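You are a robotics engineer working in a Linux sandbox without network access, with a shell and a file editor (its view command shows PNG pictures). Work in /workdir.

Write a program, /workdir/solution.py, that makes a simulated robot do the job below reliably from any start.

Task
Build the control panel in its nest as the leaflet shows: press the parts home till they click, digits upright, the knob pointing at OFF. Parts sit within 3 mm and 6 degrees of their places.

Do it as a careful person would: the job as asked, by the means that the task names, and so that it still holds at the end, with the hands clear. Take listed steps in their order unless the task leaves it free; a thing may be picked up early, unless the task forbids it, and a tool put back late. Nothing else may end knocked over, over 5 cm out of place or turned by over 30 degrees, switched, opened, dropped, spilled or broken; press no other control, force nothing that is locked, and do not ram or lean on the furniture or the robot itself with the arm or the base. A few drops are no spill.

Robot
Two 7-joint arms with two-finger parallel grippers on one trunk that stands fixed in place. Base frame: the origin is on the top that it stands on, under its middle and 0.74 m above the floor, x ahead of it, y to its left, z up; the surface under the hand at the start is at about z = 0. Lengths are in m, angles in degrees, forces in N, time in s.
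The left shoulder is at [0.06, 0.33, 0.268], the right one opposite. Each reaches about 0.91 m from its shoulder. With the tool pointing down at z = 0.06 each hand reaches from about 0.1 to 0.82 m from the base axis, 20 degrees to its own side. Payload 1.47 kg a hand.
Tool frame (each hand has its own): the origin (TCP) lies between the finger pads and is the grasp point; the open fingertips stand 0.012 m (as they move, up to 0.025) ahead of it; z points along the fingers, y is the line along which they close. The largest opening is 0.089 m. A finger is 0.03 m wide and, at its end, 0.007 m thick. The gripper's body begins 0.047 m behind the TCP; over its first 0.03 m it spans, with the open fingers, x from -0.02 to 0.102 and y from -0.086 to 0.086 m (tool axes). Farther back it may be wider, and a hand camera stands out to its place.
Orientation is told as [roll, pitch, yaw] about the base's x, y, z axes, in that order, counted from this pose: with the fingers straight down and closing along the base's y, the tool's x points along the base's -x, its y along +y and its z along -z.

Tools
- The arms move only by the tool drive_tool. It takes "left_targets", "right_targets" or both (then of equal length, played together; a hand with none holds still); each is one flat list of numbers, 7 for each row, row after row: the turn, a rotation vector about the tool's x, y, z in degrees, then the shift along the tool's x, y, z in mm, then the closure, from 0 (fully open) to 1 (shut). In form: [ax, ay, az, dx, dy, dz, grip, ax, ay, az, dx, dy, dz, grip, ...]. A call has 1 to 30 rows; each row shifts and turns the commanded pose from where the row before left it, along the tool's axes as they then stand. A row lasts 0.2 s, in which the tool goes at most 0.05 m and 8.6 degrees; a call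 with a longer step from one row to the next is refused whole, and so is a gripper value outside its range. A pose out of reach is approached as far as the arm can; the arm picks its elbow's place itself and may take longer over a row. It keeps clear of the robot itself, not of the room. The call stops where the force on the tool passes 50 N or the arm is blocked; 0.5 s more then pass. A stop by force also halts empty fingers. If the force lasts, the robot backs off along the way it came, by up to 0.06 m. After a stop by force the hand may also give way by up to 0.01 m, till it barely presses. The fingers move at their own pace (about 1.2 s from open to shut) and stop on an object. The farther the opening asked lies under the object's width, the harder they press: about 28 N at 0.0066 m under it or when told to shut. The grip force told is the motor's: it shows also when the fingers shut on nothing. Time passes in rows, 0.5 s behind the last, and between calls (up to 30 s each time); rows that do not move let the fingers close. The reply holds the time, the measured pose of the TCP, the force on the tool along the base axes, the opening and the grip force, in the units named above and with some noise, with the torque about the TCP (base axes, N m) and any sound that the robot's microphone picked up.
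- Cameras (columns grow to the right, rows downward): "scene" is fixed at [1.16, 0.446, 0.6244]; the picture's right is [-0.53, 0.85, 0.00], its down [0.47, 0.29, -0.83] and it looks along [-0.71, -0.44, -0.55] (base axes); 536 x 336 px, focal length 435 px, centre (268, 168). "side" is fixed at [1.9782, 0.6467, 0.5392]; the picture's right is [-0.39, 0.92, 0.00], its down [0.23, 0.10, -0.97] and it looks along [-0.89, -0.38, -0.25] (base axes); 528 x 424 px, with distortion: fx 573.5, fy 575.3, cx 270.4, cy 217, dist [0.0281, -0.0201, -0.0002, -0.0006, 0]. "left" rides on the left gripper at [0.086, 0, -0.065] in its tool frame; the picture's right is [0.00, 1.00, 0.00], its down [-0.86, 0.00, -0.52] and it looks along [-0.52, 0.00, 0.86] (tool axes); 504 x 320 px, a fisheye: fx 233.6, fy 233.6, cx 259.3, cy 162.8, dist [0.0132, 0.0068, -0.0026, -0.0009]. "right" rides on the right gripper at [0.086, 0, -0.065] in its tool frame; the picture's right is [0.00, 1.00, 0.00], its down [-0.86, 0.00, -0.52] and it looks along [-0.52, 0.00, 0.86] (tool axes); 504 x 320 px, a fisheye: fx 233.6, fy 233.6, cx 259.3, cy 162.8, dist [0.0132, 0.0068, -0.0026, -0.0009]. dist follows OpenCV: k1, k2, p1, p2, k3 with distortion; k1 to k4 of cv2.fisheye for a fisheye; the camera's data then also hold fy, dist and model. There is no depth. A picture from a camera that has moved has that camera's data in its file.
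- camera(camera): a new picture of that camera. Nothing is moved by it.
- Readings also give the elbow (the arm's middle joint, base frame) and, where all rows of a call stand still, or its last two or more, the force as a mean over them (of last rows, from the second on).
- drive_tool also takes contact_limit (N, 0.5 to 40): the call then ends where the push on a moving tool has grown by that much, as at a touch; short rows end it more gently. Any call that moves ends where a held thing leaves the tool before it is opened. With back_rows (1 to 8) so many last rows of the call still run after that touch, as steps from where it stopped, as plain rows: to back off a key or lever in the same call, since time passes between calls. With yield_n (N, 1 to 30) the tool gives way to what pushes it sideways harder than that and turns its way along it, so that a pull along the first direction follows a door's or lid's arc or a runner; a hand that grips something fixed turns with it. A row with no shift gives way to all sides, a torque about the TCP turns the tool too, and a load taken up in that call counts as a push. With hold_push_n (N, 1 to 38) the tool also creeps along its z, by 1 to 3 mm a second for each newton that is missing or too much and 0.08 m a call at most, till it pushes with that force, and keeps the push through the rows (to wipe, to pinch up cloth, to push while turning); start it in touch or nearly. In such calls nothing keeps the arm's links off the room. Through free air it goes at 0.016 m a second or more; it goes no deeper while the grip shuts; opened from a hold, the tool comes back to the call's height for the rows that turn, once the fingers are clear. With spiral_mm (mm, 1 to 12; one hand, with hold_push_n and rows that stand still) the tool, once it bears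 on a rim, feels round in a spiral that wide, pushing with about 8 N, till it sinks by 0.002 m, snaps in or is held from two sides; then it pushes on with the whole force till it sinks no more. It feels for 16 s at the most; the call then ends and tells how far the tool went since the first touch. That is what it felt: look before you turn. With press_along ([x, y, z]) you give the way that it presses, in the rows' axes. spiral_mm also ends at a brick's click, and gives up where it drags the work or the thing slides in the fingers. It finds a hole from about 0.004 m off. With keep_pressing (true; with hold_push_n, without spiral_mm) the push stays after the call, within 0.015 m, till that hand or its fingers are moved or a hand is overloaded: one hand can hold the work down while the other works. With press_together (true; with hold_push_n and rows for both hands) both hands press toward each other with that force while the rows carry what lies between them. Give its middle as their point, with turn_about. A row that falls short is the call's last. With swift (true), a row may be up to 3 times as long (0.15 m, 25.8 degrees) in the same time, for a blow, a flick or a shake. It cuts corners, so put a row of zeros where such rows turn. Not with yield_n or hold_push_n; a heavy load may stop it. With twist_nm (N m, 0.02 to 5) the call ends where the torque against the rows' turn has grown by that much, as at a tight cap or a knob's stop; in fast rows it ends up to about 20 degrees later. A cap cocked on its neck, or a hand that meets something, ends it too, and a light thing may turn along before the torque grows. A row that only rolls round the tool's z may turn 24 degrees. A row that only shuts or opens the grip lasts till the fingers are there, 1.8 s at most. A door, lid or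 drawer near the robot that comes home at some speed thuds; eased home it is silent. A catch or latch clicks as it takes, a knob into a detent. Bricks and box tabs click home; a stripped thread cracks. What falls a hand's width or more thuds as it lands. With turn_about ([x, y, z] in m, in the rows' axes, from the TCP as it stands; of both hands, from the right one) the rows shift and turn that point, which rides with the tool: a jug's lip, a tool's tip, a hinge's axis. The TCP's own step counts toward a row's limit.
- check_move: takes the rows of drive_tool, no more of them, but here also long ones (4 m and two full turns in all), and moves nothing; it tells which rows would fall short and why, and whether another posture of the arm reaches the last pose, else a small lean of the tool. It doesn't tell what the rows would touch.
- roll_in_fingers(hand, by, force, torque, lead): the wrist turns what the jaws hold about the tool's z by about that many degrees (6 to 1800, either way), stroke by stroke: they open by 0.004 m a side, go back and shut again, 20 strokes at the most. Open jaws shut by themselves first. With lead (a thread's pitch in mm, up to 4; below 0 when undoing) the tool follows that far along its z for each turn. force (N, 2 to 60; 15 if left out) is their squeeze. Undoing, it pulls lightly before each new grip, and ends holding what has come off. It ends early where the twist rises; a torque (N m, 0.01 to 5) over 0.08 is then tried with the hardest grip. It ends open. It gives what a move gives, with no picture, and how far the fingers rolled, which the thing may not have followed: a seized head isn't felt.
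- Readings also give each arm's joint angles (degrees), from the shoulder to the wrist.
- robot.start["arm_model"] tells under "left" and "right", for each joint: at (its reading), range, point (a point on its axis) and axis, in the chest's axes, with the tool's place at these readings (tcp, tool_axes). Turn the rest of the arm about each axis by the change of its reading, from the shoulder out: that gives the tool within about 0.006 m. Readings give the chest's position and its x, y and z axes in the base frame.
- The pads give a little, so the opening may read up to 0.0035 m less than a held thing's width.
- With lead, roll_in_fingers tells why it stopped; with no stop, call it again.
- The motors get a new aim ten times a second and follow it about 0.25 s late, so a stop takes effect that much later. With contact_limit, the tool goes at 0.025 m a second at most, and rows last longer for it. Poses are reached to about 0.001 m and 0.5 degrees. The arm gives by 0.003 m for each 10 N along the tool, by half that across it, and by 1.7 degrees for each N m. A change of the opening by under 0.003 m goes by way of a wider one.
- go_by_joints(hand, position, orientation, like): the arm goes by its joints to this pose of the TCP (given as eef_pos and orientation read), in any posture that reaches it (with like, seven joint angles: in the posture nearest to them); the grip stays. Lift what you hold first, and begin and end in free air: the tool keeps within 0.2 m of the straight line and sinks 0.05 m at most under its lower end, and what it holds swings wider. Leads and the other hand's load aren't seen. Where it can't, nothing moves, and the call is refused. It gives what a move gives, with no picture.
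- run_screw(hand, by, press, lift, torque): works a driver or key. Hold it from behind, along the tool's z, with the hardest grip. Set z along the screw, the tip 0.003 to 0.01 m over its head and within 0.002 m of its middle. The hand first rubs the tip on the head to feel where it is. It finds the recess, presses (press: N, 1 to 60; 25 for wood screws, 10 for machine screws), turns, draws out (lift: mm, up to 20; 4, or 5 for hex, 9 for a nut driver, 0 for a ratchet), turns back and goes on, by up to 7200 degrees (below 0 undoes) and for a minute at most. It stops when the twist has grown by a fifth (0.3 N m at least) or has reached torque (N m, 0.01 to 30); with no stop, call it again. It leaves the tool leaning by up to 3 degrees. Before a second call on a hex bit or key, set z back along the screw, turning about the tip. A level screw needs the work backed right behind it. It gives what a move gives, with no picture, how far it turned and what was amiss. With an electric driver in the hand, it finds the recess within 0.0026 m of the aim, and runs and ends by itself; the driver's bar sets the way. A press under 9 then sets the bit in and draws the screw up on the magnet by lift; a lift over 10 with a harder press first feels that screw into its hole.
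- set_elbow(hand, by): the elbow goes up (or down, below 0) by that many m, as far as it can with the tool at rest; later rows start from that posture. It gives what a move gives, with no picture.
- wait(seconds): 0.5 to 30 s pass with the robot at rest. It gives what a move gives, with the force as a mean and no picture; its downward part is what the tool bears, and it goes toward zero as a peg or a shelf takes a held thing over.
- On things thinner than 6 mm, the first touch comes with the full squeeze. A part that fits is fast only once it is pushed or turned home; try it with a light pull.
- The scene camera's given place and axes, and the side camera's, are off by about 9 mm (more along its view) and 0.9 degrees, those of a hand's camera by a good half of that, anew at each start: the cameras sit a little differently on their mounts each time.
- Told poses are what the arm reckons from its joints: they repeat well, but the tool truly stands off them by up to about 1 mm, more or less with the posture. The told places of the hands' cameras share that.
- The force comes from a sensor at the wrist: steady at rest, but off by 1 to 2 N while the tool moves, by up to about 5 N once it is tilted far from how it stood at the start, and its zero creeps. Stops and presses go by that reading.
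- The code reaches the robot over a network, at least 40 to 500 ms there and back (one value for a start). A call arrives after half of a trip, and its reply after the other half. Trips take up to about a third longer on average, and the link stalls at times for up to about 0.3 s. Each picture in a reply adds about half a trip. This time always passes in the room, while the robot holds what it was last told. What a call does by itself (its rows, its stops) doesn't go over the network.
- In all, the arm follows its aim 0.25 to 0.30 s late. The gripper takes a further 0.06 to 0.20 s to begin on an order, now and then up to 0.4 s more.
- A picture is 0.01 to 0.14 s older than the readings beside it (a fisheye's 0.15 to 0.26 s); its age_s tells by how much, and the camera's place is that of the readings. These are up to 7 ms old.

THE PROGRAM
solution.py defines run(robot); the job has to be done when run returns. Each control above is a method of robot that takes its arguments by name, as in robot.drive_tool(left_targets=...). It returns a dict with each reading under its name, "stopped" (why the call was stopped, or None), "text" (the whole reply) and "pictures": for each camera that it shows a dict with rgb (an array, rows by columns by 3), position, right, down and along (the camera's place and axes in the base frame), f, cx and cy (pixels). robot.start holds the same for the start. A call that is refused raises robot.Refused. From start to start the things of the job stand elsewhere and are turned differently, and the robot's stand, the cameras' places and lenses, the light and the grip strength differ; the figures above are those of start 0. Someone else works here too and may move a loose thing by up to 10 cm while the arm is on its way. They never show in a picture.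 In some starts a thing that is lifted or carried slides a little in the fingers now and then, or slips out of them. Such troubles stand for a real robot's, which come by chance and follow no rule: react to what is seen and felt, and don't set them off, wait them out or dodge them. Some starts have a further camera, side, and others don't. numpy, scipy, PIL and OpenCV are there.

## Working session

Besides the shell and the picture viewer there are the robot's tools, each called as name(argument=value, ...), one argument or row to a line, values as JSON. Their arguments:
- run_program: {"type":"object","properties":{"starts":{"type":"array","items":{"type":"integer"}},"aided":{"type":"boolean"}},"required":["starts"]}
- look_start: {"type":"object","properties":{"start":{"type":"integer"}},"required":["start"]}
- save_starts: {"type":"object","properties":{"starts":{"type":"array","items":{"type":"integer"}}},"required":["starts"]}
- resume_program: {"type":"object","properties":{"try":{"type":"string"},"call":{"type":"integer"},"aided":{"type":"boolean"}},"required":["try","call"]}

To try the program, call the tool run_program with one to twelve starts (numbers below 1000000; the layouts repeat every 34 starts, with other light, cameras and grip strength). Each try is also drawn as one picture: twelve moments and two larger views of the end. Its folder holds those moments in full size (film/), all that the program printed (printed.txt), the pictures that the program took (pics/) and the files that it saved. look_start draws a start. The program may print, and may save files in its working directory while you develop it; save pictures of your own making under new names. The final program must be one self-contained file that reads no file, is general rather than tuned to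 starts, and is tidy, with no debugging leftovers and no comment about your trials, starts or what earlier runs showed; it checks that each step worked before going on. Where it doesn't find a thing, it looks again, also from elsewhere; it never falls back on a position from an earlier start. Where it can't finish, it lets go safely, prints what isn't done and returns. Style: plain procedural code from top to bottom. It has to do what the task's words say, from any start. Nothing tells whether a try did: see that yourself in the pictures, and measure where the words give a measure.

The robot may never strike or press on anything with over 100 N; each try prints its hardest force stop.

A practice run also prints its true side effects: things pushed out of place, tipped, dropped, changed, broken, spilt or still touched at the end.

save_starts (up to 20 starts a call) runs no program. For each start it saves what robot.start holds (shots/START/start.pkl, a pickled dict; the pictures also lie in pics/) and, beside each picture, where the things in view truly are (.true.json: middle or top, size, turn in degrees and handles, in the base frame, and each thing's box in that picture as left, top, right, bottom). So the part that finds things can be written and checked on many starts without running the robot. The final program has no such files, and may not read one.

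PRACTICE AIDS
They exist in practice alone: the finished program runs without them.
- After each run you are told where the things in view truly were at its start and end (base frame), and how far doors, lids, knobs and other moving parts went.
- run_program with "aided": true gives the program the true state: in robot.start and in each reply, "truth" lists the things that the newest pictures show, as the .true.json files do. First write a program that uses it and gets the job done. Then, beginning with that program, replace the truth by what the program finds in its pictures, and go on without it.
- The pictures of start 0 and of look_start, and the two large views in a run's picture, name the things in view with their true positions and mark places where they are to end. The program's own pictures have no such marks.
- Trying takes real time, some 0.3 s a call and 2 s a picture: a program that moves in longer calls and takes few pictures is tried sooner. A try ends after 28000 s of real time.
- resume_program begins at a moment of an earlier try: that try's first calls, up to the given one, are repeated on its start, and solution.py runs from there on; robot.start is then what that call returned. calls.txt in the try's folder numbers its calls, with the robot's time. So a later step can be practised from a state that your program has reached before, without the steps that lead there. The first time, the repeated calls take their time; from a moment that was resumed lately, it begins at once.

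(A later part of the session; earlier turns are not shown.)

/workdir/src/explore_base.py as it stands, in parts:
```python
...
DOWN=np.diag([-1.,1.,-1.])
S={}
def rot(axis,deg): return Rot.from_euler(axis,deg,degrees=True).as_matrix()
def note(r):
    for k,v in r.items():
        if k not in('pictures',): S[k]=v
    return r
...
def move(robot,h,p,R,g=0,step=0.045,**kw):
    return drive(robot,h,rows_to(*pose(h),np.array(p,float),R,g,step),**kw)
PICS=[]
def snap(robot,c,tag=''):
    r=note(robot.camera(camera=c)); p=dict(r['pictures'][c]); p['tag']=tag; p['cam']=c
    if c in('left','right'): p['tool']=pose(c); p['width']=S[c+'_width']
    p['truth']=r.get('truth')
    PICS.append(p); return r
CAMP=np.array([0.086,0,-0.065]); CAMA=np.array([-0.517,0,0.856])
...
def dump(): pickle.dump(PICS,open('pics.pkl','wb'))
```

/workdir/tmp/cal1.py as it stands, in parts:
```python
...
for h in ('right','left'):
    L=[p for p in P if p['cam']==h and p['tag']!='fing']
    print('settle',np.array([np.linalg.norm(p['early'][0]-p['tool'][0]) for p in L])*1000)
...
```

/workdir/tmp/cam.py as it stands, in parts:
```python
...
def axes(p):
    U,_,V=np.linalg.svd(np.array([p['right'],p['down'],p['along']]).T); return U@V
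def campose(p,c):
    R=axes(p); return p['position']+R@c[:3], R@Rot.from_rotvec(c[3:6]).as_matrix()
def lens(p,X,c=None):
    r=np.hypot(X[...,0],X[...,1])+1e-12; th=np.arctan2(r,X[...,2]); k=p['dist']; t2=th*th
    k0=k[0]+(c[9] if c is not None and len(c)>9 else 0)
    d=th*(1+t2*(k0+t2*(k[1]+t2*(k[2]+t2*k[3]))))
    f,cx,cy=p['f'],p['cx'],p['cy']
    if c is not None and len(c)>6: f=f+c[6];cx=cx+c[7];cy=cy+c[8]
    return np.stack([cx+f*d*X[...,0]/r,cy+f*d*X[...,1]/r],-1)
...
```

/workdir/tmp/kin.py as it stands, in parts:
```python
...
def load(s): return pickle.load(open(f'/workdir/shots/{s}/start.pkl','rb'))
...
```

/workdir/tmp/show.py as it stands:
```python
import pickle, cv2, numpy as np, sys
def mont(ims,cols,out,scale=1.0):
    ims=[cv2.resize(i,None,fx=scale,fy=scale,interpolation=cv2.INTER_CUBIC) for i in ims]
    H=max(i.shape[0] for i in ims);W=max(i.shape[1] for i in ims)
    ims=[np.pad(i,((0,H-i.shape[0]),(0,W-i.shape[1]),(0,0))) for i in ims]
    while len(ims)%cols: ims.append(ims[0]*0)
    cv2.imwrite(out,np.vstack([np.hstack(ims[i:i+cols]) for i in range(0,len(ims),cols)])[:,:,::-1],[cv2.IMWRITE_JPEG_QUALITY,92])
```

```bash
cd /workdir; cat > src/10_geometry.py <<'E'
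# ------------------------------------------------------------------ geometry

def turn(axes, degrees):
    """A pose that is a pure turn about the named axes."""
    return pose_of(rotation=Rotation.from_euler(axes, degrees, degrees=True).as_matrix())


def shift(x=0.0, y=0.0, z=0.0):
    return pose_of((x, y, z))


def pose_of(position=(0.0, 0.0, 0.0), rotation=np.eye(3)):
    pose = np.eye(4)
    pose[:3, :3], pose[:3, 3] = rotation[:3, :3], position
    return pose


def carry(pose, points):
    """Points of a pose's own frame, in the frame that the pose is given in."""
    return np.asarray(points) @ pose[:3, :3].T + pose[:3, 3]


def local(pose, points):
    return (np.asarray(points) - pose[:3, 3]) @ pose[:3, :3]


def nudged(pose, step):
    """The pose shifted by step[:3] and turned on the spot by the rotation vector step[3:]."""
    return pose_of(pose[:3, 3] + step[:3], Rotation.from_rotvec(step[3:]).as_matrix() @ pose[:3, :3])


def difference(a, b):
    """The step that takes pose a to pose b."""
    return np.r_[b[:3, 3] - a[:3, 3], Rotation.from_matrix(b[:3, :3] @ a[:3, :3].T).as_rotvec()]


def yaw_of(pose):
    return np.degrees(np.arctan2(pose[1, 0], pose[0, 0]))


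def tilt_of(pose):
    return np.degrees(np.arccos(np.clip(pose[2, 2], -1, 1)))


def wrapped(degrees, period=360.0):
    return (degrees + period / 2) % period - period / 2


def unit(vectors):
    return vectors / (norm(vectors, axis=-1, keepdims=True) + 1e-12)


def box(x, y, length, width, bottom, top):
    """A solid is (is it round, centre, half sizes), upright in its thing's frame."""
    return False, np.array([x, y, (bottom + top) / 2]), np.array([length, width, top - bottom]) / 2


def drum(x, y, diameter, bottom, top):
    return (True,) + box(x, y, diameter, diameter, bottom, top)[1:]


def gap_to(solids, points):
    """Signed distance from each point to the nearest of the solids."""
    gap = np.full(points.shape[:-1], np.inf)
    for is_round, centre, half in solids:
        off = np.abs(points - centre)
        over = off - half
        if is_round:
            over = np.stack([np.hypot(off[..., 0], off[..., 1]) - half[0], over[..., 2]], -1)
        gap = np.minimum(gap, norm(np.maximum(over, 0), axis=-1) + np.minimum(over.max(-1), 0))
    return gap


def hidden_by(solids, eye, points, grow):
    """Which of the points lie behind the solids, grown by so much, as seen from the eye."""
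    hidden = np.zeros(len(points), bool)
    ray = points - eye + 1e-7
    for is_round, centre, half in solids:
        start, half = eye - centre, half + grow
        a, b = (-half - start) / ray, (half - start) / ray
        enter, leave = np.minimum(a, b).max(1), np.maximum(a, b).min(1)
        if is_round:
            square, along = (ray[:, :2] ** 2).sum(1), ray[:, :2] @ start[:2]
            root = np.sqrt(np.maximum(along ** 2 - square * (start[:2] @ start[:2] - half[0] ** 2), 0))
            enter = np.maximum(enter, (-along - root) / square)
            leave = np.minimum(leave, (-along + root) / square)
        hidden |= np.maximum(enter, 0) < np.minimum(leave, 1)
    return hidden


def edges_of(solids, spacing):
    """Points along the solids' edges, and the edges' directions there. A flat solid is one outline."""
    points, directions = [], []
    for is_round, centre, half in solids:
        levels = (-half[2], half[2]) if half[2] else (0.0,)
        if is_round:
            angle = np.linspace(0, 2 * np.pi, max(12, int(2 * np.pi * half[0] / spacing)), endpoint=False)
            for z in levels:
                points.append(centre + np.c_[half[0] * np.cos(angle), half[0] * np.sin(angle), 0 * angle + z])
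                directions.append(np.c_[-np.sin(angle), np.cos(angle), 0 * angle])
            continue
        for axis in range(3 if half[2] > 2 else 2):
            count = max(3, int(2 * half[axis] / spacing))
            spans = [(-half[0], half[0]), (-half[1], half[1]), levels]
            spans[axis] = np.linspace(-half[axis], half[axis], count + 2)[1:-1]
            points.append(centre + np.array(list(product(*spans))))
            directions.append(np.tile(np.eye(3)[axis], (len(points[-1]), 1)))
    return np.vstack(points), np.vstack(directions)


def flanks_of(solids, eye):
    """Points on the two lines where each round solid's wall turns away from the eye."""
    points = [np.zeros((0, 3))]
    for is_round, centre, half in solids:
        away = eye[:2] - centre[:2]
        if is_round and half[2] > 2 and norm(away) > 2 * half[0]:
            heights = np.linspace(-half[2], half[2], int(1.3 * half[2]) + 2)[1:-1]
            for side in (-1, 1):
                angle = np.arctan2(away[1], away[0]) + side * np.arccos(half[0] / norm(away))
                points.append([centre + (half[0] * np.cos(angle), half[0] * np.sin(angle), z) for z in heights])
    return np.vstack(points)


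E
cat > tmp/meas.py <<'E'
import sys; sys.path.insert(0,'tmp')
import pickle, numpy as np, cv2
from itertools import product
from numpy.linalg import norm, inv
from scipy.spatial.transform import Rotation
from scipy.optimize import least_squares
from show import mont
import cam
exec(open('src/10_geometry.py').read())
def mkview(p,c):
    o,R=cam.campose(p,c); return dict(p=p,pose=pose_of(o*1000,R),img=p['rgb'].astype('f4'),hand=p['cam'])
def project(v,P): return cam.lens(v['p'],local(v['pose'],P))
def sample(img,uv):
    sh=uv.shape[:-1]; m=uv.reshape(sh[0],-1,2).astype('f4')
    return cv2.remap(img,m,None,cv2.INTER_CUBIC).reshape(*sh,-1)
def pts(model,v,T,ref=None):
    solids,lines=model
    eye=local(T,v['pose'][:3,3])
    if ref is None:
        P,D=edges_of(lines,2.0); F=flanks_of(lines,eye)
        return np.vstack([P,F]),np.vstack([D,np.tile([0,0,1.],(len(F),1))])
def offsets(model,T,v,reach):
    solids,lines=model; eye=local(T,v['pose'][:3,3]); out=[]
    Ps=[];Ds=[];I=[]
    for i,l in enumerate(lines):
        P,D=edges_of([l],2.0); F=flanks_of([l],eye)
        Ps+= [P,F]; Ds+=[D,np.tile([0,0,1.],(len(F),1))]; I+=[i]*(len(P)+len(F))
    P=np.vstack(Ps);D=np.vstack(Ds);I=np.array(I)
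    W=carry(T,P);uv=project(v,W)
    ok=~hidden_by(solids,eye,P,-0.15)&(uv[:,1]>5)&(uv[:,1]<197)&(norm(uv-[259,163],axis=1)<225)&(norm(P-eye,axis=1)<300)
    if ok.sum()<5: return None
    P,D,W,uv,I=P[ok],D[ok],W[ok],uv[ok],I[ok]
    J=np.stack([(project(v,W+e*0.1)-uv)*10 for e in np.eye(3)],-1)
    t=unit(np.einsum('nij,nj->ni',J,D@T[:3,:3].T)); n=t[:,::-1]*[1,-1]
    g=np.einsum('ni,nij->nj',n,J)
    s=np.arange(-reach-1,reach+1.01,0.5)
    prof=sum(sample(v['img'],uv[:,None]+n[:,None]*s[:,None]+k*t[:,None]) for k in(-1,0,1))/3
    gr=norm(prof[:,2:]-prof[:,:-2],axis=-1); s=s[1:-1]
    pk=(gr[:,1:-1]>=gr[:,2:])&(gr[:,1:-1]>gr[:,:-2])&(gr[:,1:-1]>5)
    sc=pk*np.sqrt(gr[:,1:-1])*np.exp(-0.5*(s[1:-1]/(0.6*reach))**2)
    k=sc.argmax(1)+1;r=np.arange(len(k))
    a,b,c=gr[r,k-1],gr[r,k],gr[r,k+1]
    off=s[k]+0.25*(a-c)/np.minimum(a-2*b+c,-1e-6)
    w=np.minimum(b/30,1)*(sc.max(1)>0)
    return P,W,g,np.where(w>0,off,0),w,I,uv,n
def fit(things,views,calib=False,reaches=(4,3,2,2,1.5,1.5,1.5),perview=False):
    for it,reach in enumerate(reaches):
        cols=[];n=0
        for t in things: cols.append(n); n+=6+len(t['par'])
        N=n+15+3*len(views); H=np.zeros((N,N));b=np.zeros(N);allr=[]
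        for t,c0 in zip(things,cols):
            m=t['f'](**t['par']); T=t['T']
            dm=[t['f'](**{**t['par'],k:t['par'][k]+1})[1] for k in t['par']]
            for vi,v in enumerate(views):
                if 'only' in t and v['i'] not in t['only']: continue
                o=offsets(m,T,v,reach)
                if o is None: continue
                P,W,g,off,w,I,uv,nn=o
                A=np.zeros((len(P),N)); A[:,c0:c0+3]=g; A[:,c0+3:c0+6]=np.cross(W-T[:3,3],g)
                cen=np.array([l[1] for l in m[1]])[I]; hf=np.array([l[2] for l in m[1]])[I]
                u=(P-cen)/np.maximum(hf,1e-9)
                for j,d in enumerate(dm):
                    P2=np.array([l[1] for l in d])[I]+u*np.array([l[2] for l in d])[I]
                    A[:,c0+6+j]=np.sum(g*((P2-P)@T[:3,:3].T),1)
                k=n+6*(v['hand']=='left'); R=v['pose'][:3,:3]
                A[:,k:k+3]=-g@R; A[:,k+3:k+6]=-np.cross(W-v['pose'][:3,3],g)@R
                if v['hand']=='left': A[:,n+12:n+15]=-g
                A[:,n+15+3*vi:n+18+3*vi]=-g
                ww=w/(1+(off/(0.25*reach))**2)
                H+=A.T@(A*ww[:,None]); b+=A.T@(ww*off); allr.append(abs(off[w>0.5]))
        pr=np.full(N,1.0)
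        for t,c0 in zip(things,cols):
            if t.get('flat'): pr[c0+3:c0+5]=1e12
            if t.get('z'): pr[c0+2]=1e12
            if it<1: pr[c0+6:c0+6+len(t['par'])]=1e3
        if not calib or it<2: pr[n:n+15]=1e14
        pr[n+15:]=30 if perview and it>3 else 1e12
        x=np.linalg.solve(H+np.diag(pr),b)
        for t,c0 in zip(things,cols):
            t['T']=nudged(t['T'],x[c0:c0+6])
            for j,k in enumerate(t['par']): t['par'][k]+=x[c0+6+j]
        for vi,v in enumerate(views):
            k=n+6*(v['hand']=='left'); v['pose']=v['pose']@nudged(np.eye(4),x[k:k+6])
            if v['hand']=='left': v['pose'][:3,3]+=x[n+12:n+15]
            d=x[n+15+3*vi:n+18+3*vi]; v['pose'][:3,3]+=d; v['d']=v.get('d',0)+d
        print(reach,np.median(np.concatenate(allr)).round(3),x[n:n+3].round(2),np.degrees(x[n+3:n+6]).round(2),x[n+6:n+9].round(2),x[n+12:n+15].round(2))
    for t in things: print(t['f'].__name__,t['T'][:3,3].round(2),round(yaw_of(t['T']),2),round(tilt_of(t['T']),2),{k:round(float(x),2) for k,x in t['par'].items()})
def draw(things,v,sc=3,crop=None):
    im=cv2.resize(v['p']['rgb'],None,fx=sc,fy=sc,interpolation=cv2.INTER_CUBIC)
    for t in things:
        o=offsets(t['f'](**t['par']),t['T'],v,2)
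        if o is None: continue
        for u in o[6]: cv2.circle(im,tuple(np.round((u+0.5)*sc-0.5).astype(int)),1,(255,0,255),-1)
    if crop: im=im[crop[1]*sc:crop[3]*sc,crop[0]*sc:crop[2]*sc]
    return im
E
cat > tmp/t.py <<'E'
exec(open('tmp/meas.py').read())
P=pickle.load(open('runs/004_start14/pics.pkl','rb'));C=pickle.load(open('runs/004_start14/cal.pkl','rb'))
V=[dict(mkview(p,C[p['cam']]),i=i) for i,p in enumerate(P) if i not in(9,10,11,12,36,37,38,39)]
def nest(L,yb,yf,t,sx,sb,sf,sd,sh,xi,xo,xa,yi,yo,h):
    plate=box(0,(yb+yf)/2,L,yb-yf,-t,0)
    br=[box(s*(xi+xo)/2,0,xo-xi,2*yi,0,h) for s in(-1,1)]+[box(s*(xa+xo)/2,u*(yi+yo)/2,xo-xa,yo-yi,0,h) for s in(-1,1) for u in (-1,1)]
    sc=[drum(s*sx,y,sd,sh,sh) for s in(-1,1) for y in(sb,sf)]
    return [plate]+br,[plate]+br+sc
def fascia(L,W,t,hd,hy,x0,x1,dx,x2,kx,ky,kd,wx,wy,wl,ww):
    b=box(0,0,L,W,-t,0)
    return [b],[b,drum(kx,ky,kd,0,0),box(wx,wy,wl,ww,0,0)]+[drum(x,hy,hd,0,0) for x in [x0,x2]+[x1+i*dx for i in range(5)]]
def board(L,W,r1,r2,ry,rl,rw,sh,bx,by,bd,dx,dy,dl,dw,tx,ty,tl,tw,th,ex,ey,ed,eh,sd,st):
    b=box(0,0,L,W,-2,0)
    s=[box(r1,ry,rl,rw,0,sh),box(r2,ry,rl,rw,0,sh),drum(bx,by,bd,0,sh),box(dx,dy,dl,dw,0,sh),box(tx,ty,tl,tw,0,th),drum(ex,ey,ed,0,eh),drum(ex,ey,sd,eh,st)]
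    return [b]+s,[box(0,0,L,W,0,0)]+s
def housing(L,W,H,l,w):
    b=box(0,0,L,W,0,H); return [b],[b,box(0,0,l,w,H,H)]
def ring(D,d,H):
    b=drum(0,0,D,0,H); return [b],[b,drum(0,0,d,H,H)]
T=lambda x,y,z,a: shift(x,y,z)@turn('z',a)
th=[dict(f=nest,T=T(469,-50,8,180),flat=1,par=dict(L=349,yb=50,yf=-59.5,t=8,sx=166.5,sb=41,sf=-50,sd=10,sh=1,xi=146,xo=153,xa=115,yi=29.5,yo=35,h=12)),
dict(f=fascia,T=T(305,-170,22,180),par=dict(L=290,W=58,t=4,hd=9,hy=-16,x0=-120,x1=-24,dx=26,x2=118,kx=-72,ky=0,kd=43,wx=40,wy=11,wl=44.8,ww=20.6)),
dict(f=board,T=T(684.5,-174,15,-179),par=dict(L=283,W=51,r1=-120,r2=120,ry=11,rl=22,rw=23,sh=5,bx=88,by=11,bd=19,dx=40,dy=11,dl=49,dw=25,tx=-16,ty=9,tl=22,tw=21,th=20,ex=-72,ey=0,ed=20,eh=16,sd=6,st=38)),
dict(f=housing,T=T(464.5,86,0,174.3),flat=1,only=range(46,53),par=dict(L=290,W=58,H=30,l=284,w=52)),
dict(f=ring,T=T(654,-305,0,0),flat=1,par=dict(D=42,d=22,H=26))]
fit(th,V,True,(4,4,3,3,2,2,2,1.5,1.5,1.5,1.5),True)
print(np.array([v['d'] for v in V]).round(2).T)
pickle.dump((V,),open('tmp/v14.pkl','wb'))
g=lambda i:[v for v in V if v['i']==i][0]
mont([draw(th,g(24),4,(160,60,380,200)),draw(th,g(20),4,(140,0,360,140)),draw(th,g(16),4,(140,90,360,230)),draw(th,g(18),4,(140,90,360,230))],2,'tmp/a.jpg')
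E
time python3 tmp/t.py
```

```text
4 0.876 [-0.  0.  0.] [-0. -0.  0.] [ 0. -0. -0.] [ 0. -0. -0.]
4 0.613 [-0.  0.  0.] [-0. -0.  0.] [ 0. -0.  0.] [ 0.  0. -0.]
3 0.413 [ 0.07 -0.14  0.31] [-0.03 -0.03  0.04] [-0.21 -0.08  0.15] [ 0.78  0.48 -0.21]
3 0.34 [0.01 0.04 0.05] [ 0.02 -0.01  0.01] [-0.13 -0.23  0.18] [0.35 0.35 0.16]
2 0.288 [ 0.04  0.19 -0.03] [ 0.06 -0.   -0.01] [ 0.12 -0.01  0.01] [ 0.2   0.1  -0.16]
2 0.236 [0.03 0.09 0.02] [ 0.04 -0.01 -0.01] [0.09 0.01 0.02] [ 0.09  0.03 -0.12]
2 0.219 [0.02 0.03 0.03] [ 0.02 -0.   -0.  ] [0.06 0.02 0.02] [ 0.04  0.   -0.1 ]
1.5 0.207 [ 0.   -0.    0.01] [ 0. -0. -0.] [0.03 0.01 0.01] [ 0.01 -0.   -0.06]
1.5 0.2 [-0.   -0.02  0.01] [-0.  0. -0.] [0.01 0.01 0.01] [ 0.   -0.01 -0.05]
1.5 0.195 [-0.   -0.02  0.01] [-0.  0. -0.] [0.   0.01 0.01] [-0.   -0.01 -0.04]
1.5 0.191 [-0.01 -0.03  0.01] [-0.  0. -0.] [-0.    0.01  0.01] [-0.01 -0.01 -0.04]
nest [470.19 -50.19  10.72] -179.98 0.0 {'L': 348.6, 'yb': 51.17, 'yf': -61.69, 't': 12.19, 'sx': 165.96, 'sb': 42.94, 'sf': -53.09, 'sd': 10.1, 'sh': 0.98, 'xi': 145.68, 'xo': 154.16, 'xa': 115.78, 'yi': 29.71, 'yo': 37.44, 'h': 9.45}
fascia [ 305.14 -170.08   21.01] -179.98 0.18 {'L': 290.14, 'W': 58.22, 't': 6.08, 'hd': 9.31, 'hy': -16.02, 'x0': -119.95, 'x1': -24.05, 'dx': 25.99, 'x2': 117.86, 'kx': -71.97, 'ky': -0.0, 'kd': 42.64, 'wx': 40.02, 'wy': 11.02, 'wl': 44.65, 'ww': 20.55}
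board [ 685.37 -173.55   13.73] -178.83 0.88 {'L': 283.11, 'W': 50.95, 'r1': -118.03, 'r2': 120.17, 'ry': 11.45, 'rl': 20.79, 'rw': 23.09, 'sh': 5.56, 'bx': 88.19, 'by': 11.34, 'bd': 19.05, 'dx': 40.15, 'dy': 11.47, 'dl': 48.95, 'dw': 24.86, 'tx': -17.35, 'ty': 8.1, 'tl': 21.79, 'tw': 19.5, 'th': 17.73, 'ex': -71.92, 'ey': 0.47, 'ed': 20.03, 'eh': 18.24, 'sd': 5.67, 'st': 37.42}
housing [465.5   87.44  -0.37] 174.3 0.0 {'L': 289.95, 'W': 57.45, 'H': 29.21, 'l': 282.15, 'w': 51.53}
ring [ 654. -305.    0.] 0.0 0.0 {'D': 42.0, 'd': 22.0, 'H': 26.0}
[[-0.05 -0.05 -0.15  0.08  0.12  0.03  0.02 -0.18  0.13 -0.18 -0.09 -0.08 -0.05  0.18  0.04  0.06  0.04  0.3   0.04  0.03 -0.24  0.11 -0.12 -0.26 -0.41  0.15
   0.49  0.08  0.13  0.19  0.05  0.    0.    0.   -0.39 -0.14 -0.    0.   -0.1  -0.09  0.11 -0.08  0.08  0.    0.21]
 [ 0.22 -0.13  0.08 -0.02  0.21  0.21 -0.05 -0.3   0.1  -0.1   0.09 -0.23  0.12 -0.03  0.03  0.16  0.14  0.03 -0.05 -0.1  -0.2   0.04 -0.2  -0.01  0.25  0.23
  -0.05 -0.23 -0.19 -0.03  0.2   0.    0.    0.   -0.04  0.13  0.    0.    0.18 -0.01  0.27 -0.29 -0.48  0.    0.05]
 [ 0.18  0.29  0.41  0.55  0.31  0.32  0.06  0.22 -0.23  0.04  0.02 -0.28 -0.32  0.04 -0.11 -0.06 -0.09  0.12  0.18  0.03 -0.68 -0.41 -0.57 -0.37  0.57  0.02
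  -0.28 -0.07 -0.27 -0.45  0.03  0.    0.    0.    0.    0.25 -0.    0.    0.55  0.37  0.04 -0.08 -0.27  0.   -0.04]]
real	0m5.987s
user	0m10.626s
sys	0m0.471s
```

View /workdir/tmp/a.jpg

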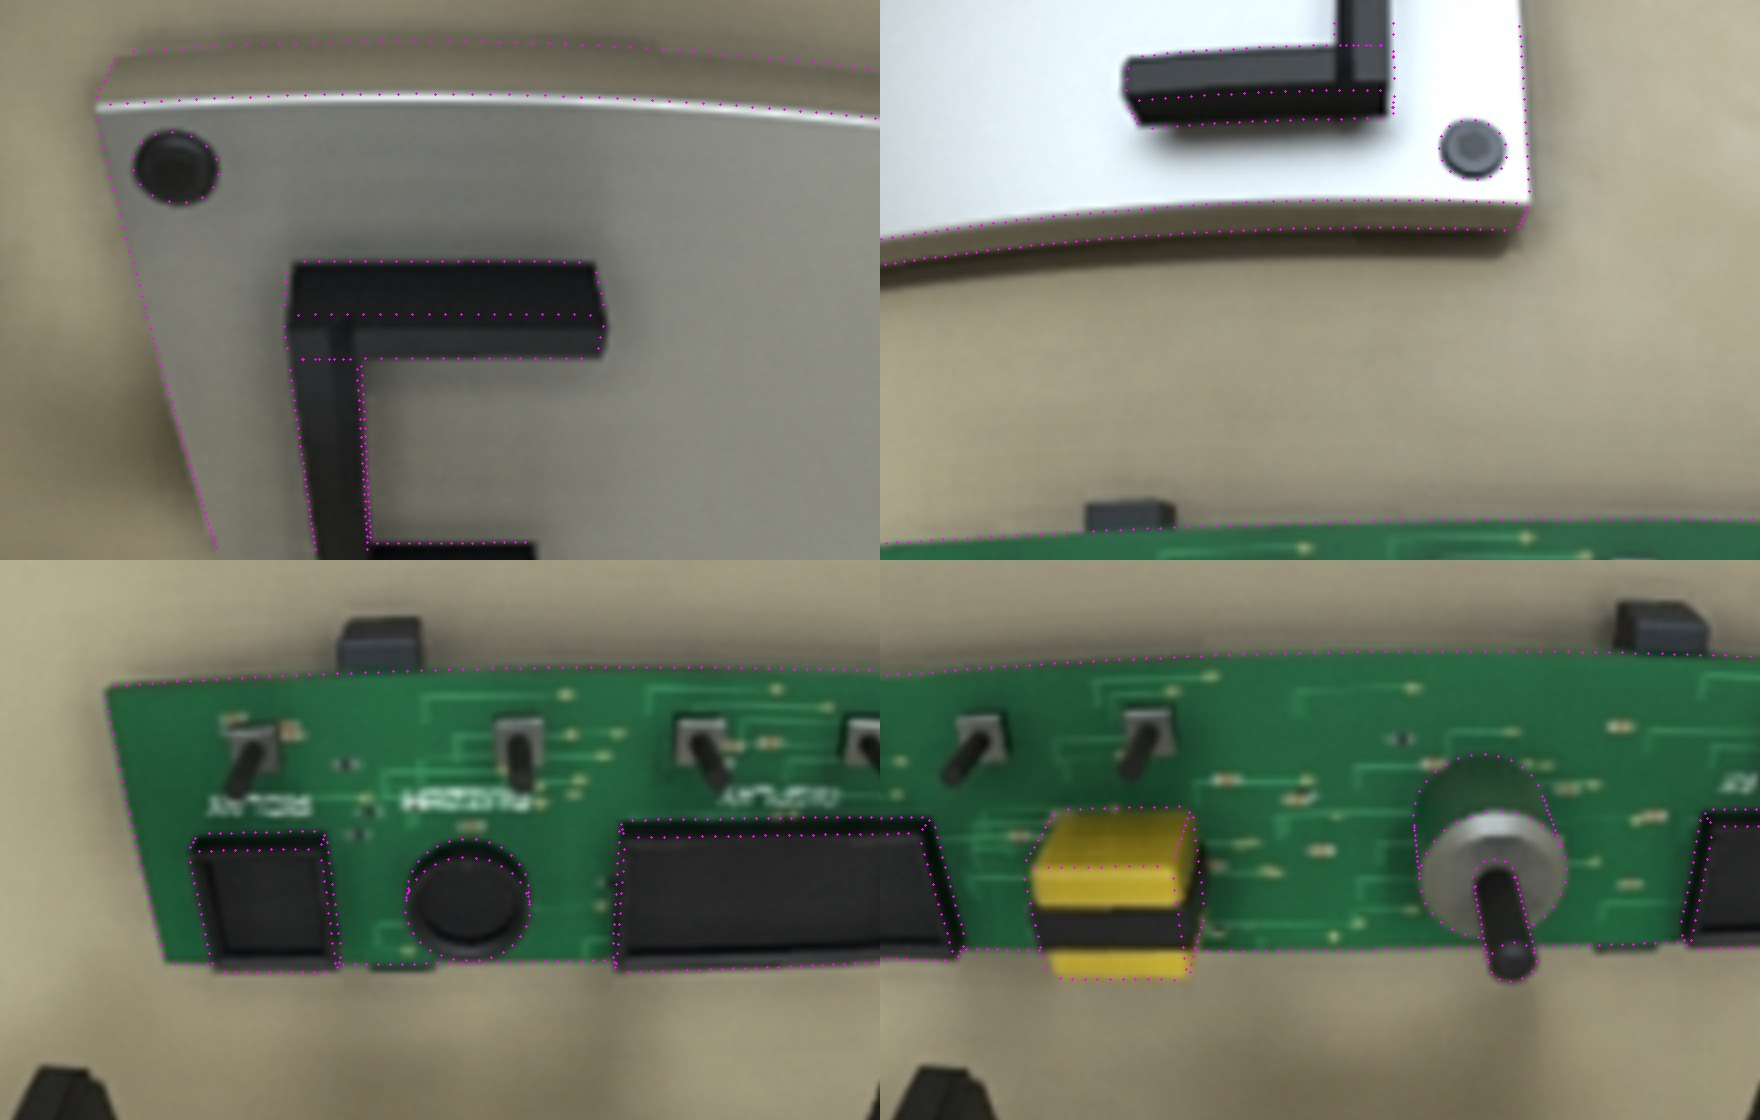

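```bash
cd /workdir; python3 - <<'E'
s=open('tmp/t.py').read()
s=s.replace("sc=[drum(s*sx,y,sd,sh,sh) for s in(-1,1) for y in(sb,sf)]\n    return [plate]+br,[plate]+br+sc","sc=[drum(s*sx,y,sd,0,sh) for s in(-1,1) for y in(sb,sf)]\n    return [plate]+br+sc,[plate]+br+sc")
s=s.replace("T=T(469,-50,8,180),flat=1,par=dict(L=349,yb=50,yf=-59.5,t=8,sx=166.5,sb=41,sf=-50,sd=10,sh=1,xi=146,xo=153,xa=115,yi=29.5,yo=35,h=12)","T=T(470.2,-50.2,10.7,180),flat=1,par=dict(L=349,yb=51,yf=-61.5,t=12,sx=166,sb=43,sf=-53,sd=10,sh=1,xi=145.6,xo=154,xa=115.8,yi=29.7,yo=37.4,h=10)")
s=s.replace("def board(L,W,","def board(t,L,W,").replace("b=box(0,0,L,W,-2,0)","b=box(0,0,L,W,-t,0)").replace("[box(0,0,L,W,0,0)]+s","[b]+s").replace("T=T(684.5,-174,15,-179),par=dict(L=283,W=51,r1=-120","T=T(685.3,-174,14.3,-178.8),flat=1,par=dict(t=3,L=283,W=51,r1=-118").replace("t=4,hd=9","t=6,hd=9")
s=s[:s.index("g=lambda i")].replace("print(np.array([v['d']","#")
open('tmp/t.py','w').write(s)
E
python3 tmp/t.py | tail -5
cat src/explore_base.py > solution.py; cat >> solution.py <<'E'
def M(robot,h,p,yaw,pitch=0,tag='',g=0):
    move(robot,h,p,rot('z',yaw)@rot('y',pitch)@DOWN,g); a=pose(h)
    note(robot.wait(seconds=0.5)); b=pose(h)
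    snap(robot,h,tag); PICS[-1]['q']=S[h+'_joint angles']; PICS[-1]['early']=a; PICS[-1]['S']=dict(S)
def V(robot,h,pt,dist,yaw,pitch=0,tag='',g=0):
    R=rot('z',yaw)@rot('y',pitch)@DOWN
    M(robot,h,np.array(pt)-R@(CAMP+CAMA*dist),yaw,pitch,tag,g)
def run(robot):
    note(robot.start)
    T={}
    for t in robot.start['truth']: T.setdefault(t['name'],[]).append(t)
    def c(n,i=0): return np.array([t for t in S['truth'] if t['name']==n][i]['centre'])
    move(robot,'right',[0.35,-0.33,0.35],DOWN)
    h='left'
    for yaw in (0,60,120,180,240): M(robot,h,[0.5,0.0,0.18],yaw,tag='cal')
    for x in (0.62,0.36): M(robot,h,[x,-0.05,0.13],260,tag='cal')
    M(robot,h,[0.5,0.05,0.2],150,20,tag='cal')
    for n in ('display module','relay','light ring','red power button','grey option button'):
        for yaw,pit in ((180,0),(90,0),(0,0),(0,-22)):
            if n=='light ring' and yaw==180: yaw=140
            V(robot,h,c(n),0.13,yaw,pit,tag=n)
        move(robot,h,pose(h)[0]+[0,0,0.05],DOWN)
    M(robot,h,[0.35,0,0.15],0,tag='x')
    for yaw in (-110,-150): V(robot,h,c('display window')+[0.02,0,0],0.2,yaw+290,-10,tag='win')
    M(robot,h,[0.3,-0.05,0.12],200,tag='pole')
    M(robot,h,[0.3,0.1,0.15],200,-30,tag='pole')
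    M(robot,h,[0.3,-0.15,0.15],150,-30,tag='pole')
    for yaw in (170,220): V(robot,h,[0.05,-0.165,0.01],0.2,yaw,-30,tag='knob')
    move(robot,h,[0.4,0.1,0.25],rot('z',200)@DOWN)
    M(robot,h,[0.45,0.07,0.25],270,-55,tag='other')
    for yaw in (0,-45,-90):
        for g in ((0,0.5,0.82,1) if yaw==-90 else (0.82,)):
            move(robot,'right',[0.45,-0.10,0.2],rot('z',yaw)@DOWN,g); note(robot.wait(seconds=1.5))
            snap(robot,h,'other'); PICS[-1]['S']=dict(S); PICS[-1]['early']=pose(h); print(g,S['right_width'])
    dump()
E
```

```text
nest [470.18 -50.31  11.75] -180.0 0.0 {'L': 348.6, 'yb': 51.48, 'yf': -61.35, 't': 12.06, 'sx': 166.11, 'sb': 42.79, 'sf': -52.88, 'sd': 9.99, 'sh': 0.52, 'xi': 145.57, 'xo': 154.2, 'xa': 115.73, 'yi': 29.63, 'yo': 37.46, 'h': 9.13}
fascia [ 304.77 -170.11   21.53] -179.99 0.21 {'L': 290.79, 'W': 58.33, 't': 6.06, 'hd': 9.32, 'hy': -16.04, 'x0': -120.27, 'x1': -24.26, 'dx': 26.06, 'x2': 118.07, 'kx': -72.23, 'ky': -0.01, 'kd': 42.71, 'wx': 39.99, 'wy': 11.06, 'wl': 44.81, 'ww': 20.58}
board [ 685.45 -173.85   14.46] -178.85 0.0 {'t': 2.06, 'L': 283.28, 'W': 50.93, 'r1': -118.24, 'r2': 120.22, 'ry': 11.24, 'rl': 20.77, 'rw': 23.24, 'sh': 5.61, 'bx': 88.19, 'by': 11.07, 'bd': 19.0, 'dx': 40.1, 'dy': 11.24, 'dl': 48.98, 'dw': 25.12, 'tx': -17.71, 'ty': 7.85, 'tl': 21.71, 'tw': 19.42, 'th': 17.26, 'ex': -72.18, 'ey': 0.06, 'ed': 20.12, 'eh': 18.02, 'sd': 5.68, 'st': 37.0}
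housing [465.54  86.94   0.35] 174.28 0.0 {'L': 290.02, 'W': 57.42, 'H': 29.05, 'l': 282.28, 'w': 51.51}
ring [ 654. -305.    0.] 0.0 0.0 {'D': 42.0, 'd': 22.0, 'H': 26.0}
```

run_program(
  starts=[20],
  aided=true,
)

```text
start 20: the program ran to its end; ended at 155 s after 136 calls; force stops 0; side effects: none; picture: runs/005_start20/film.png
truly, at the start (base frame, m): panel housing middle [0.464, 0.064, 0.015], turned 178.0 degrees; circuit board middle [0.64, -0.252, 0.028], turned -147.0 degrees; light ring middle [0.733, 0.121, 0.013], turned 125.0 degrees; relay middle [0.586, 0.187, 0.009], turned 83.0 degrees; relay middle [0.832, 0.093, 0.009], turned -25.0 degrees; display module middle [0.519, 0.147, 0.01], turned 82.0 degrees; buzzer middle [0.884, -0.121, 0.009], turned -130.0 degrees; fascia middle [0.312, -0.2, 0.016], turned -11.0 degrees; red power button middle [0.356, 0.202, 0.009], turned 59.0 degrees; grey option button middle [0.485, 0.207, 0.009], turned 146.0 degrees; grey option button middle [0.105, 0.084, 0.009], turned -32.0 degrees; grey option button middle [0.393, 0.197, 0.009], turned 97.0 degrees; grey option button middle [0.426, 0.174, 0.009], turned -170.0 degrees; grey option button middle [0.259, -0.06, 0.009], turned 152.0 degrees; green start button middle [0.269, 0.205, 0.009], turned -166.0 degrees; display window middle [0.141, 0.212, 0.006], turned -3.0 degrees
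truly, at the end (base frame, m): panel housing middle [0.464, 0.064, 0.015], turned 178.0 degrees; circuit board middle [0.64, -0.252, 0.028], turned -147.0 degrees; light ring middle [0.733, 0.121, 0.013], turned 125.0 degrees; relay middle [0.586, 0.187, 0.009], turned 83.0 degrees; relay middle [0.832, 0.093, 0.009], turned -25.0 degrees; display module middle [0.519, 0.147, 0.01], turned 82.0 degrees; buzzer middle [0.884, -0.121, 0.009], turned -130.0 degrees; fascia middle [0.312, -0.2, 0.016], turned -11.0 degrees; red power button middle [0.356, 0.202, 0.009], turned 59.0 degrees; grey option button middle [0.485, 0.207, 0.009], turned 146.0 degrees; grey option button middle [0.105, 0.084, 0.009], turned -32.0 degrees; grey option button middle [0.393, 0.197, 0.009], turned 97.0 degrees; grey option button middle [0.426, 0.174, 0.009], turned -170.0 degrees; grey option button middle [0.259, -0.06, 0.009], turned 152.0 degrees; green start button middle [0.269, 0.205, 0.009], turned -166.0 degrees; display window middle [0.141, 0.212, 0.006], turned -3.0 degrees
0.82 0.0159
0.82 0.0159
0 0.0888
0.5 0.0444
0.82 0.0155
1 0.0
```

```bash
cd /workdir; sed -i "s/p\['tag'\]!='fing'/p['tag'] not in ('fing','other')/; s/    print('settle'.*/    if not L: continue/; /print('mount'/d" tmp/cal1.py; python3 tmp/cal1.py runs/005_start20; cat > tmp/t.py <<'E'
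exec(open('tmp/meas.py').read())
P=pickle.load(open('runs/005_start20/pics.pkl','rb'));C=pickle.load(open('runs/005_start20/cal.pkl','rb'))
for i,p in enumerate(P): print(i,p['tag'],end='; ')
mont([P[i]['rgb'][120:205,205:315] for i in (11,15,19,23,27,28,33,34)],4,'tmp/b.jpg',3.6)
mont([P[i]['rgb'] for i in (31,32,36,38,40,41)],3,'tmp/a.jpg',1.2)
E
python3 tmp/t.py
```

```text
left 1931 0.4803036406680252 [ 4.2078  0.8093 -1.0671] [-0.1942  0.2104  0.2107] [] sd [0.0253 0.067  0.0684]
left 1931 0.46747394835611406 [ 4.2035  0.9496 -1.2732] [-0.262  -0.2731  0.1614] [ 0.3173 -1.9718  0.4569] sd [0.0258 0.0757 0.1028]
left 1931 0.46962876087733896 [ 4.2044  0.9043 -1.2477] [-0.2672 -0.2526  0.1658] [ 0.4505 -1.8853  0.431  -0.0013] sd [0.0255 0.0783 0.1026]
0 cal; 1 cal; 2 cal; 3 cal; 4 cal; 5 cal; 6 cal; 7 cal; 8 display module; 9 display module; 10 display module; 11 display module; 12 relay; 13 relay; 14 relay; 15 relay; 16 light ring; 17 light ring; 18 light ring; 19 light ring; 20 red power button; 21 red power button; 22 red power button; 23 red power button; 24 grey option button; 25 grey option button; 26 grey option button; 27 grey option button; 28 x; 29 win; 30 win; 31 pole; 32 pole; 33 pole; 34 knob; 35 knob; 36 other; 37 other; 38 other; 39 other; 40 other; 41 other; 42 other; 
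```

View /workdir/tmp/a.jpg

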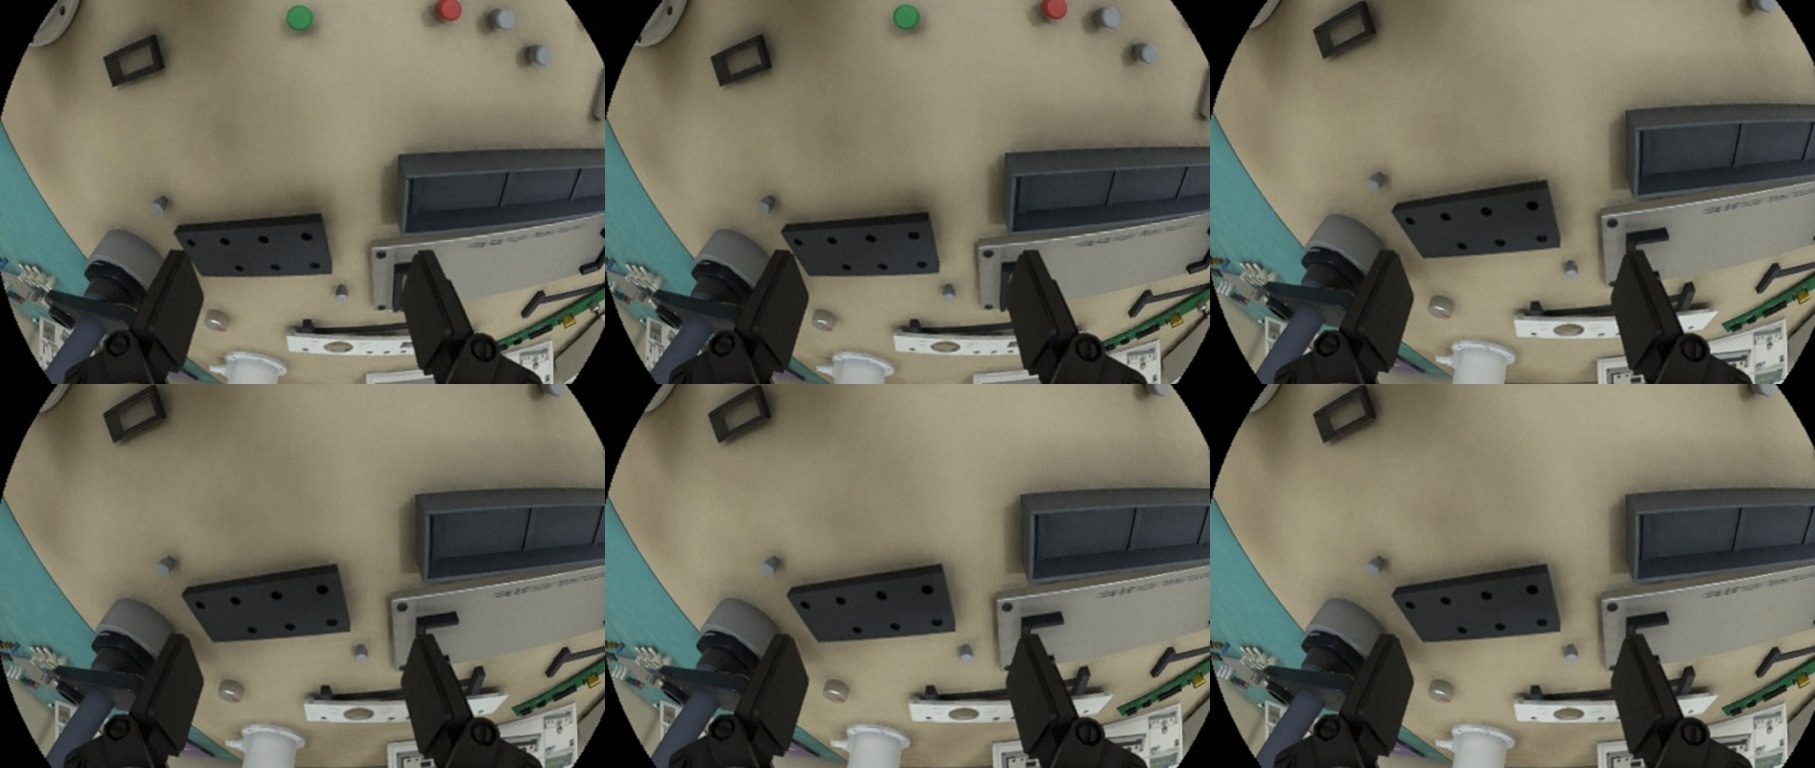

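View /workdir/tmp/b.jpg

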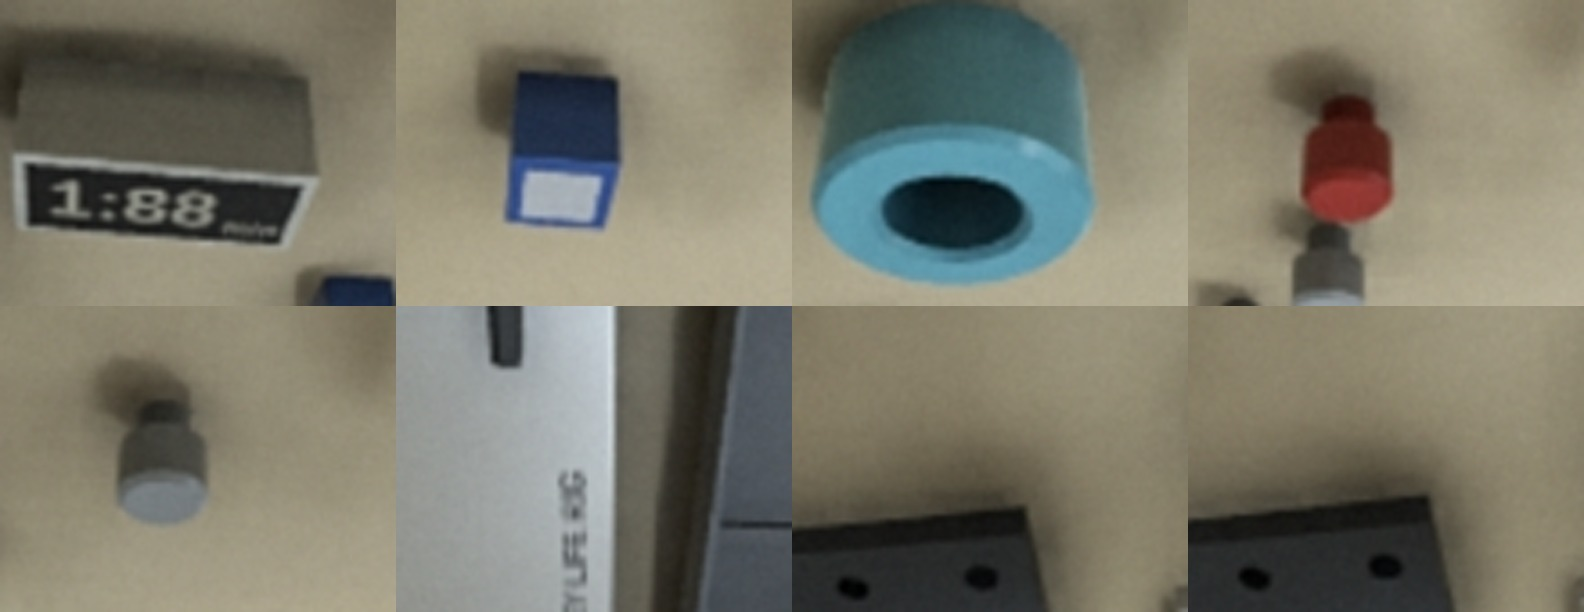

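```bash
cd /workdir
cat > tmp/arm.py <<'E'
import numpy as np
from numpy.linalg import norm, inv
from scipy.spatial.transform import Rotation
from itertools import product
exec(open('/workdir/src/10_geometry.py').read())
SIDE={'left':1,'right':-1}
LINKS=np.array([[0,0,0],[0,0,0],[0,0,293],[52.5,0,0],[-77.5,0,342.5],[0,0,0],[-76,0,97.]])
LO=np.array([-175,-116,-175,-3,-175,-95,-175.]);HI=np.array([175,118,175,181,175,178,175.])
def FK(h,q):
    R=np.eye(3);p=np.array([60,330.*SIDE[h],267.9]);P=[];A=[]
    for i in range(7):
        p=p+R@LINKS[i]; ax=np.array([0,1.,0]) if i%2 else np.array([0,0,-SIDE[h]*1.])
        P.append(p);A.append(R@ax); R=R@Rotation.from_rotvec(ax*np.radians(q[i])).as_matrix()
    t=p+R[:,2]*149.8;P=np.array(P);A=np.array(A)
    return pose_of(t,R*[-1,-1,1]),np.vstack([np.cross(A,t-P).T/1000,A.T]),P
def follow(h,q,T1,W=np.ones(7),n=60):
    q=np.array(q,float);T0=FK(h,q)[0];d=difference(T0,T1)
    for i in range(1,n+4):
        T,J,_=FK(h,q);e=difference(T,nudged(T0,d*min(i/n,1)));e[:3]/=1000
        q=np.clip(q+np.degrees(W*(J.T@np.linalg.solve((J*W)@J.T+1e-6*np.eye(6),e))),LO,HI)
    return q
E
cat > tmp/t.py <<'E'
exec(open('tmp/arm.py').read())
import pickle
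np.set_printoptions(precision=1,suppress=True,linewidth=160)
P=pickle.load(open('runs/005_start20/pics.pkl','rb'))
for a,b in zip(P[:31],P[1:]):
    q=follow('left',a['q'],pose_of(b['tool'][0]*1000,b['tool'][1]))
    print(b['tool'][0]*1000,np.array(b['q']),q-b['q'])
E
python3 tmp/t.py
```

```text
[500.6   0.2 180. ] [ 71.5  22.1 -39.8 102.   16.   61.5 -94.1] [-1.7 -0.5  2.   0.1 -1.1 -0.2  0.7]
[499.7   0.1 180.3] [ 78.6  25.  -48.8 101.7  21.1  63.  -37.4] [ 0.8  0.4 -1.1 -0.1  0.7  0.2 -0.4]
[499.5   0.1 180. ] [ 87.2  30.9 -60.6 101.1  29.1  65.8  17.6] [-0.6 -0.6  0.9 -0.  -0.7 -0.3  0.5]
[499.8   0.1 180. ] [ 92.7  37.8 -70.1 100.4  38.   69.6  71.8] [ 0.4  0.7 -0.8 -0.   0.8  0.4 -0.4]
[619.9 -49.6 130. ] [ 62.   61.3 -57.2  59.8  48.4  80.4  94.7] [ 0.1  0.1 -0.4  0.1  0.3  0.1 -0. ]
[360.7 -49.7 129.8] [122.3  38.3 -79.6 119.1  44.   61.4 100.4] [-0.3 -1.1  0.7  0.1 -1.1 -0.7  0.8]
[499.3  50.  200.1] [127.1   4.8 -94.8 129.3   6.8  31.3  -1.9] [ 0.2 -0.2 -0.2 -0.  -0.2  0.1  0.1]
[500.9 146.3  56. ] [ 76.7  29.5 -55.5 124.9  36.4  43.2  -3.4] [ 0.9  0.7 -0.9 -0.2  0.9  0.5 -0.6]
[519.2 165.6  56. ] [ 58.4  23.9 -39.5 123.5  23.6  40.  -86.5] [-0.6 -0.2  0.7  0.  -0.4 -0.2  0.3]
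[536.9 147.1  56.1] [  42.1   23.8  -21.9  118.5   13.7   40.1 -168.7] [ 0.  -0.1 -0.  -0.  -0.   0.1 -0.1]
[519.8 147.   59.4] [  58.3   16.7  -34.1  140.4   -2.8    6.  -150.3] [ 1.4  0.3 -1.1  0.1  2.2 -0.1 -1.7]
[567.9 186.8  56.9] [ 62.4  37.5 -51.6 112.2  38.8  49.8 -10.4] [ 6.3  6.4 -8.6 -1.   8.8  4.9 -5.2]
[586.1 206.4  55.5] [ 45.   31.7 -34.5 110.8  24.9  44.9 -93.1] [ 0.4  0.2 -0.5 -0.1  0.4  0.2 -0.3]
[604.9 186.6  56. ] [  29.8   31.5  -16.7  105.3   12.    44.9 -173. ] [ 0.1 -0.  -0.1  0.   0.  -0.  -0.1]
[585.9 187.2  58.7] [  30.9   21.2  -15.   130.3   -5.4    8.4 -157.2] [  8.3   1.1  -6.8  -0.   12.9   0.1 -10. ]
[718.4 132.4  58.3] [ 31.4  59.  -27.4  60.   25.7  66.7 -34.8] [ 2.9  1.6 -6.  -0.4  5.6  1.4 -2.1]
[733. 140.  59.] [ 24.7  60.5 -17.8  54.3  16.8  67.3 -80.9] [ 0.7  0.1 -1.5  0.   1.4  0.1 -0.5]
[751.8 120.7  59. ] [  17.3   72.8   -1.7   29.8    1.6   77.4 -163.5] [ 0.7 -0.1 -2.3  0.2  2.2 -0.1 -0.5]
[733.  120.9  62.9] [  28.    45.   -11.8   88.4    1.1   26.8 -159.7] [-3.1 -0.5  3.8 -0.  -5.3 -0.   3.3]
[616.8 144.1  95.8] [ -34.9   85.6   96.8   92.1  -85.4   96.5 -175.1] [  4.3 -31.2 -29.7   2.1  32.1 -27.6   0.1]
[356.7 221.4  56.7] [-78.   85.9  97.  152.5 -82.1  89.6 -15.5] [ 0.1  0.6  0.   0.  -0.3  0.5  0.1]
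[374.7 202.4  55.8] [ -71.2   89.9   96.6  147.5  -84.    93.4 -103.4] [-0.1 -0.4 -0.1  0.   0.2 -0.3 -0. ]
[356.4 201.6  58.9] [ -81.3   87.8   95.3  166.9 -106.4   87.9  -93.6] [ 0.   0.2  0.  -0.  -0.   0.2 -0. ]
[399.8 204.5  87.7] [ -65.   103.2  105.1  141.7  -85.9  109.6 -175.5] [ -3.9 -16.   -3.9   0.4   7.  -14.9   0.5]
[485.1 225.9  56.1] [-62.9  97.1  98.3 128.2 -90.4 100.9 -25.5] [ 0.9  5.6  2.3 -0.  -3.2  5.1 -0.2]
[503.9 206.6  55. ] [ -57.8   95.5   97.6  123.6  -90.7   99.4 -114.4] [ 0.1  0.6  0.3 -0.1 -0.3  0.6  0.1]
[484.9 207.3  59.1] [ -70.3   96.5   93.4  145.1 -111.9   91.2 -106.9] [-0.1 -0.8 -0.1 -0.   0.3 -0.7  0.2]
[350.4   0.5 150.9] [-26.7  84.8 107.5 123.6 -75.5 101.3 -80.8] [ 1.2  3.6  1.6 -0.2 -2.2  3.4  0.7]
[264.7 117.2 128.5] [ -45.4  117.5  116.1  150.3  -76.6  120.7 -175.2] [-4.7 -9.3 -2.9  0.5  3.2 -9.3  0.2]
[263.7 116.4 128.3] [ -45.2  117.5  116.   150.2  -76.6  120.6 -175.5] [ 0.5  0.5  0.3 -0.  -0.1  0.7  0.5]
[263.  113.1 129.1] [ -43.9  117.9  116.4  149.9  -76.8  121.2 -175.4] [ 0.2  0.1  0.1 -0.1 -0.   0.2  0.4]
```

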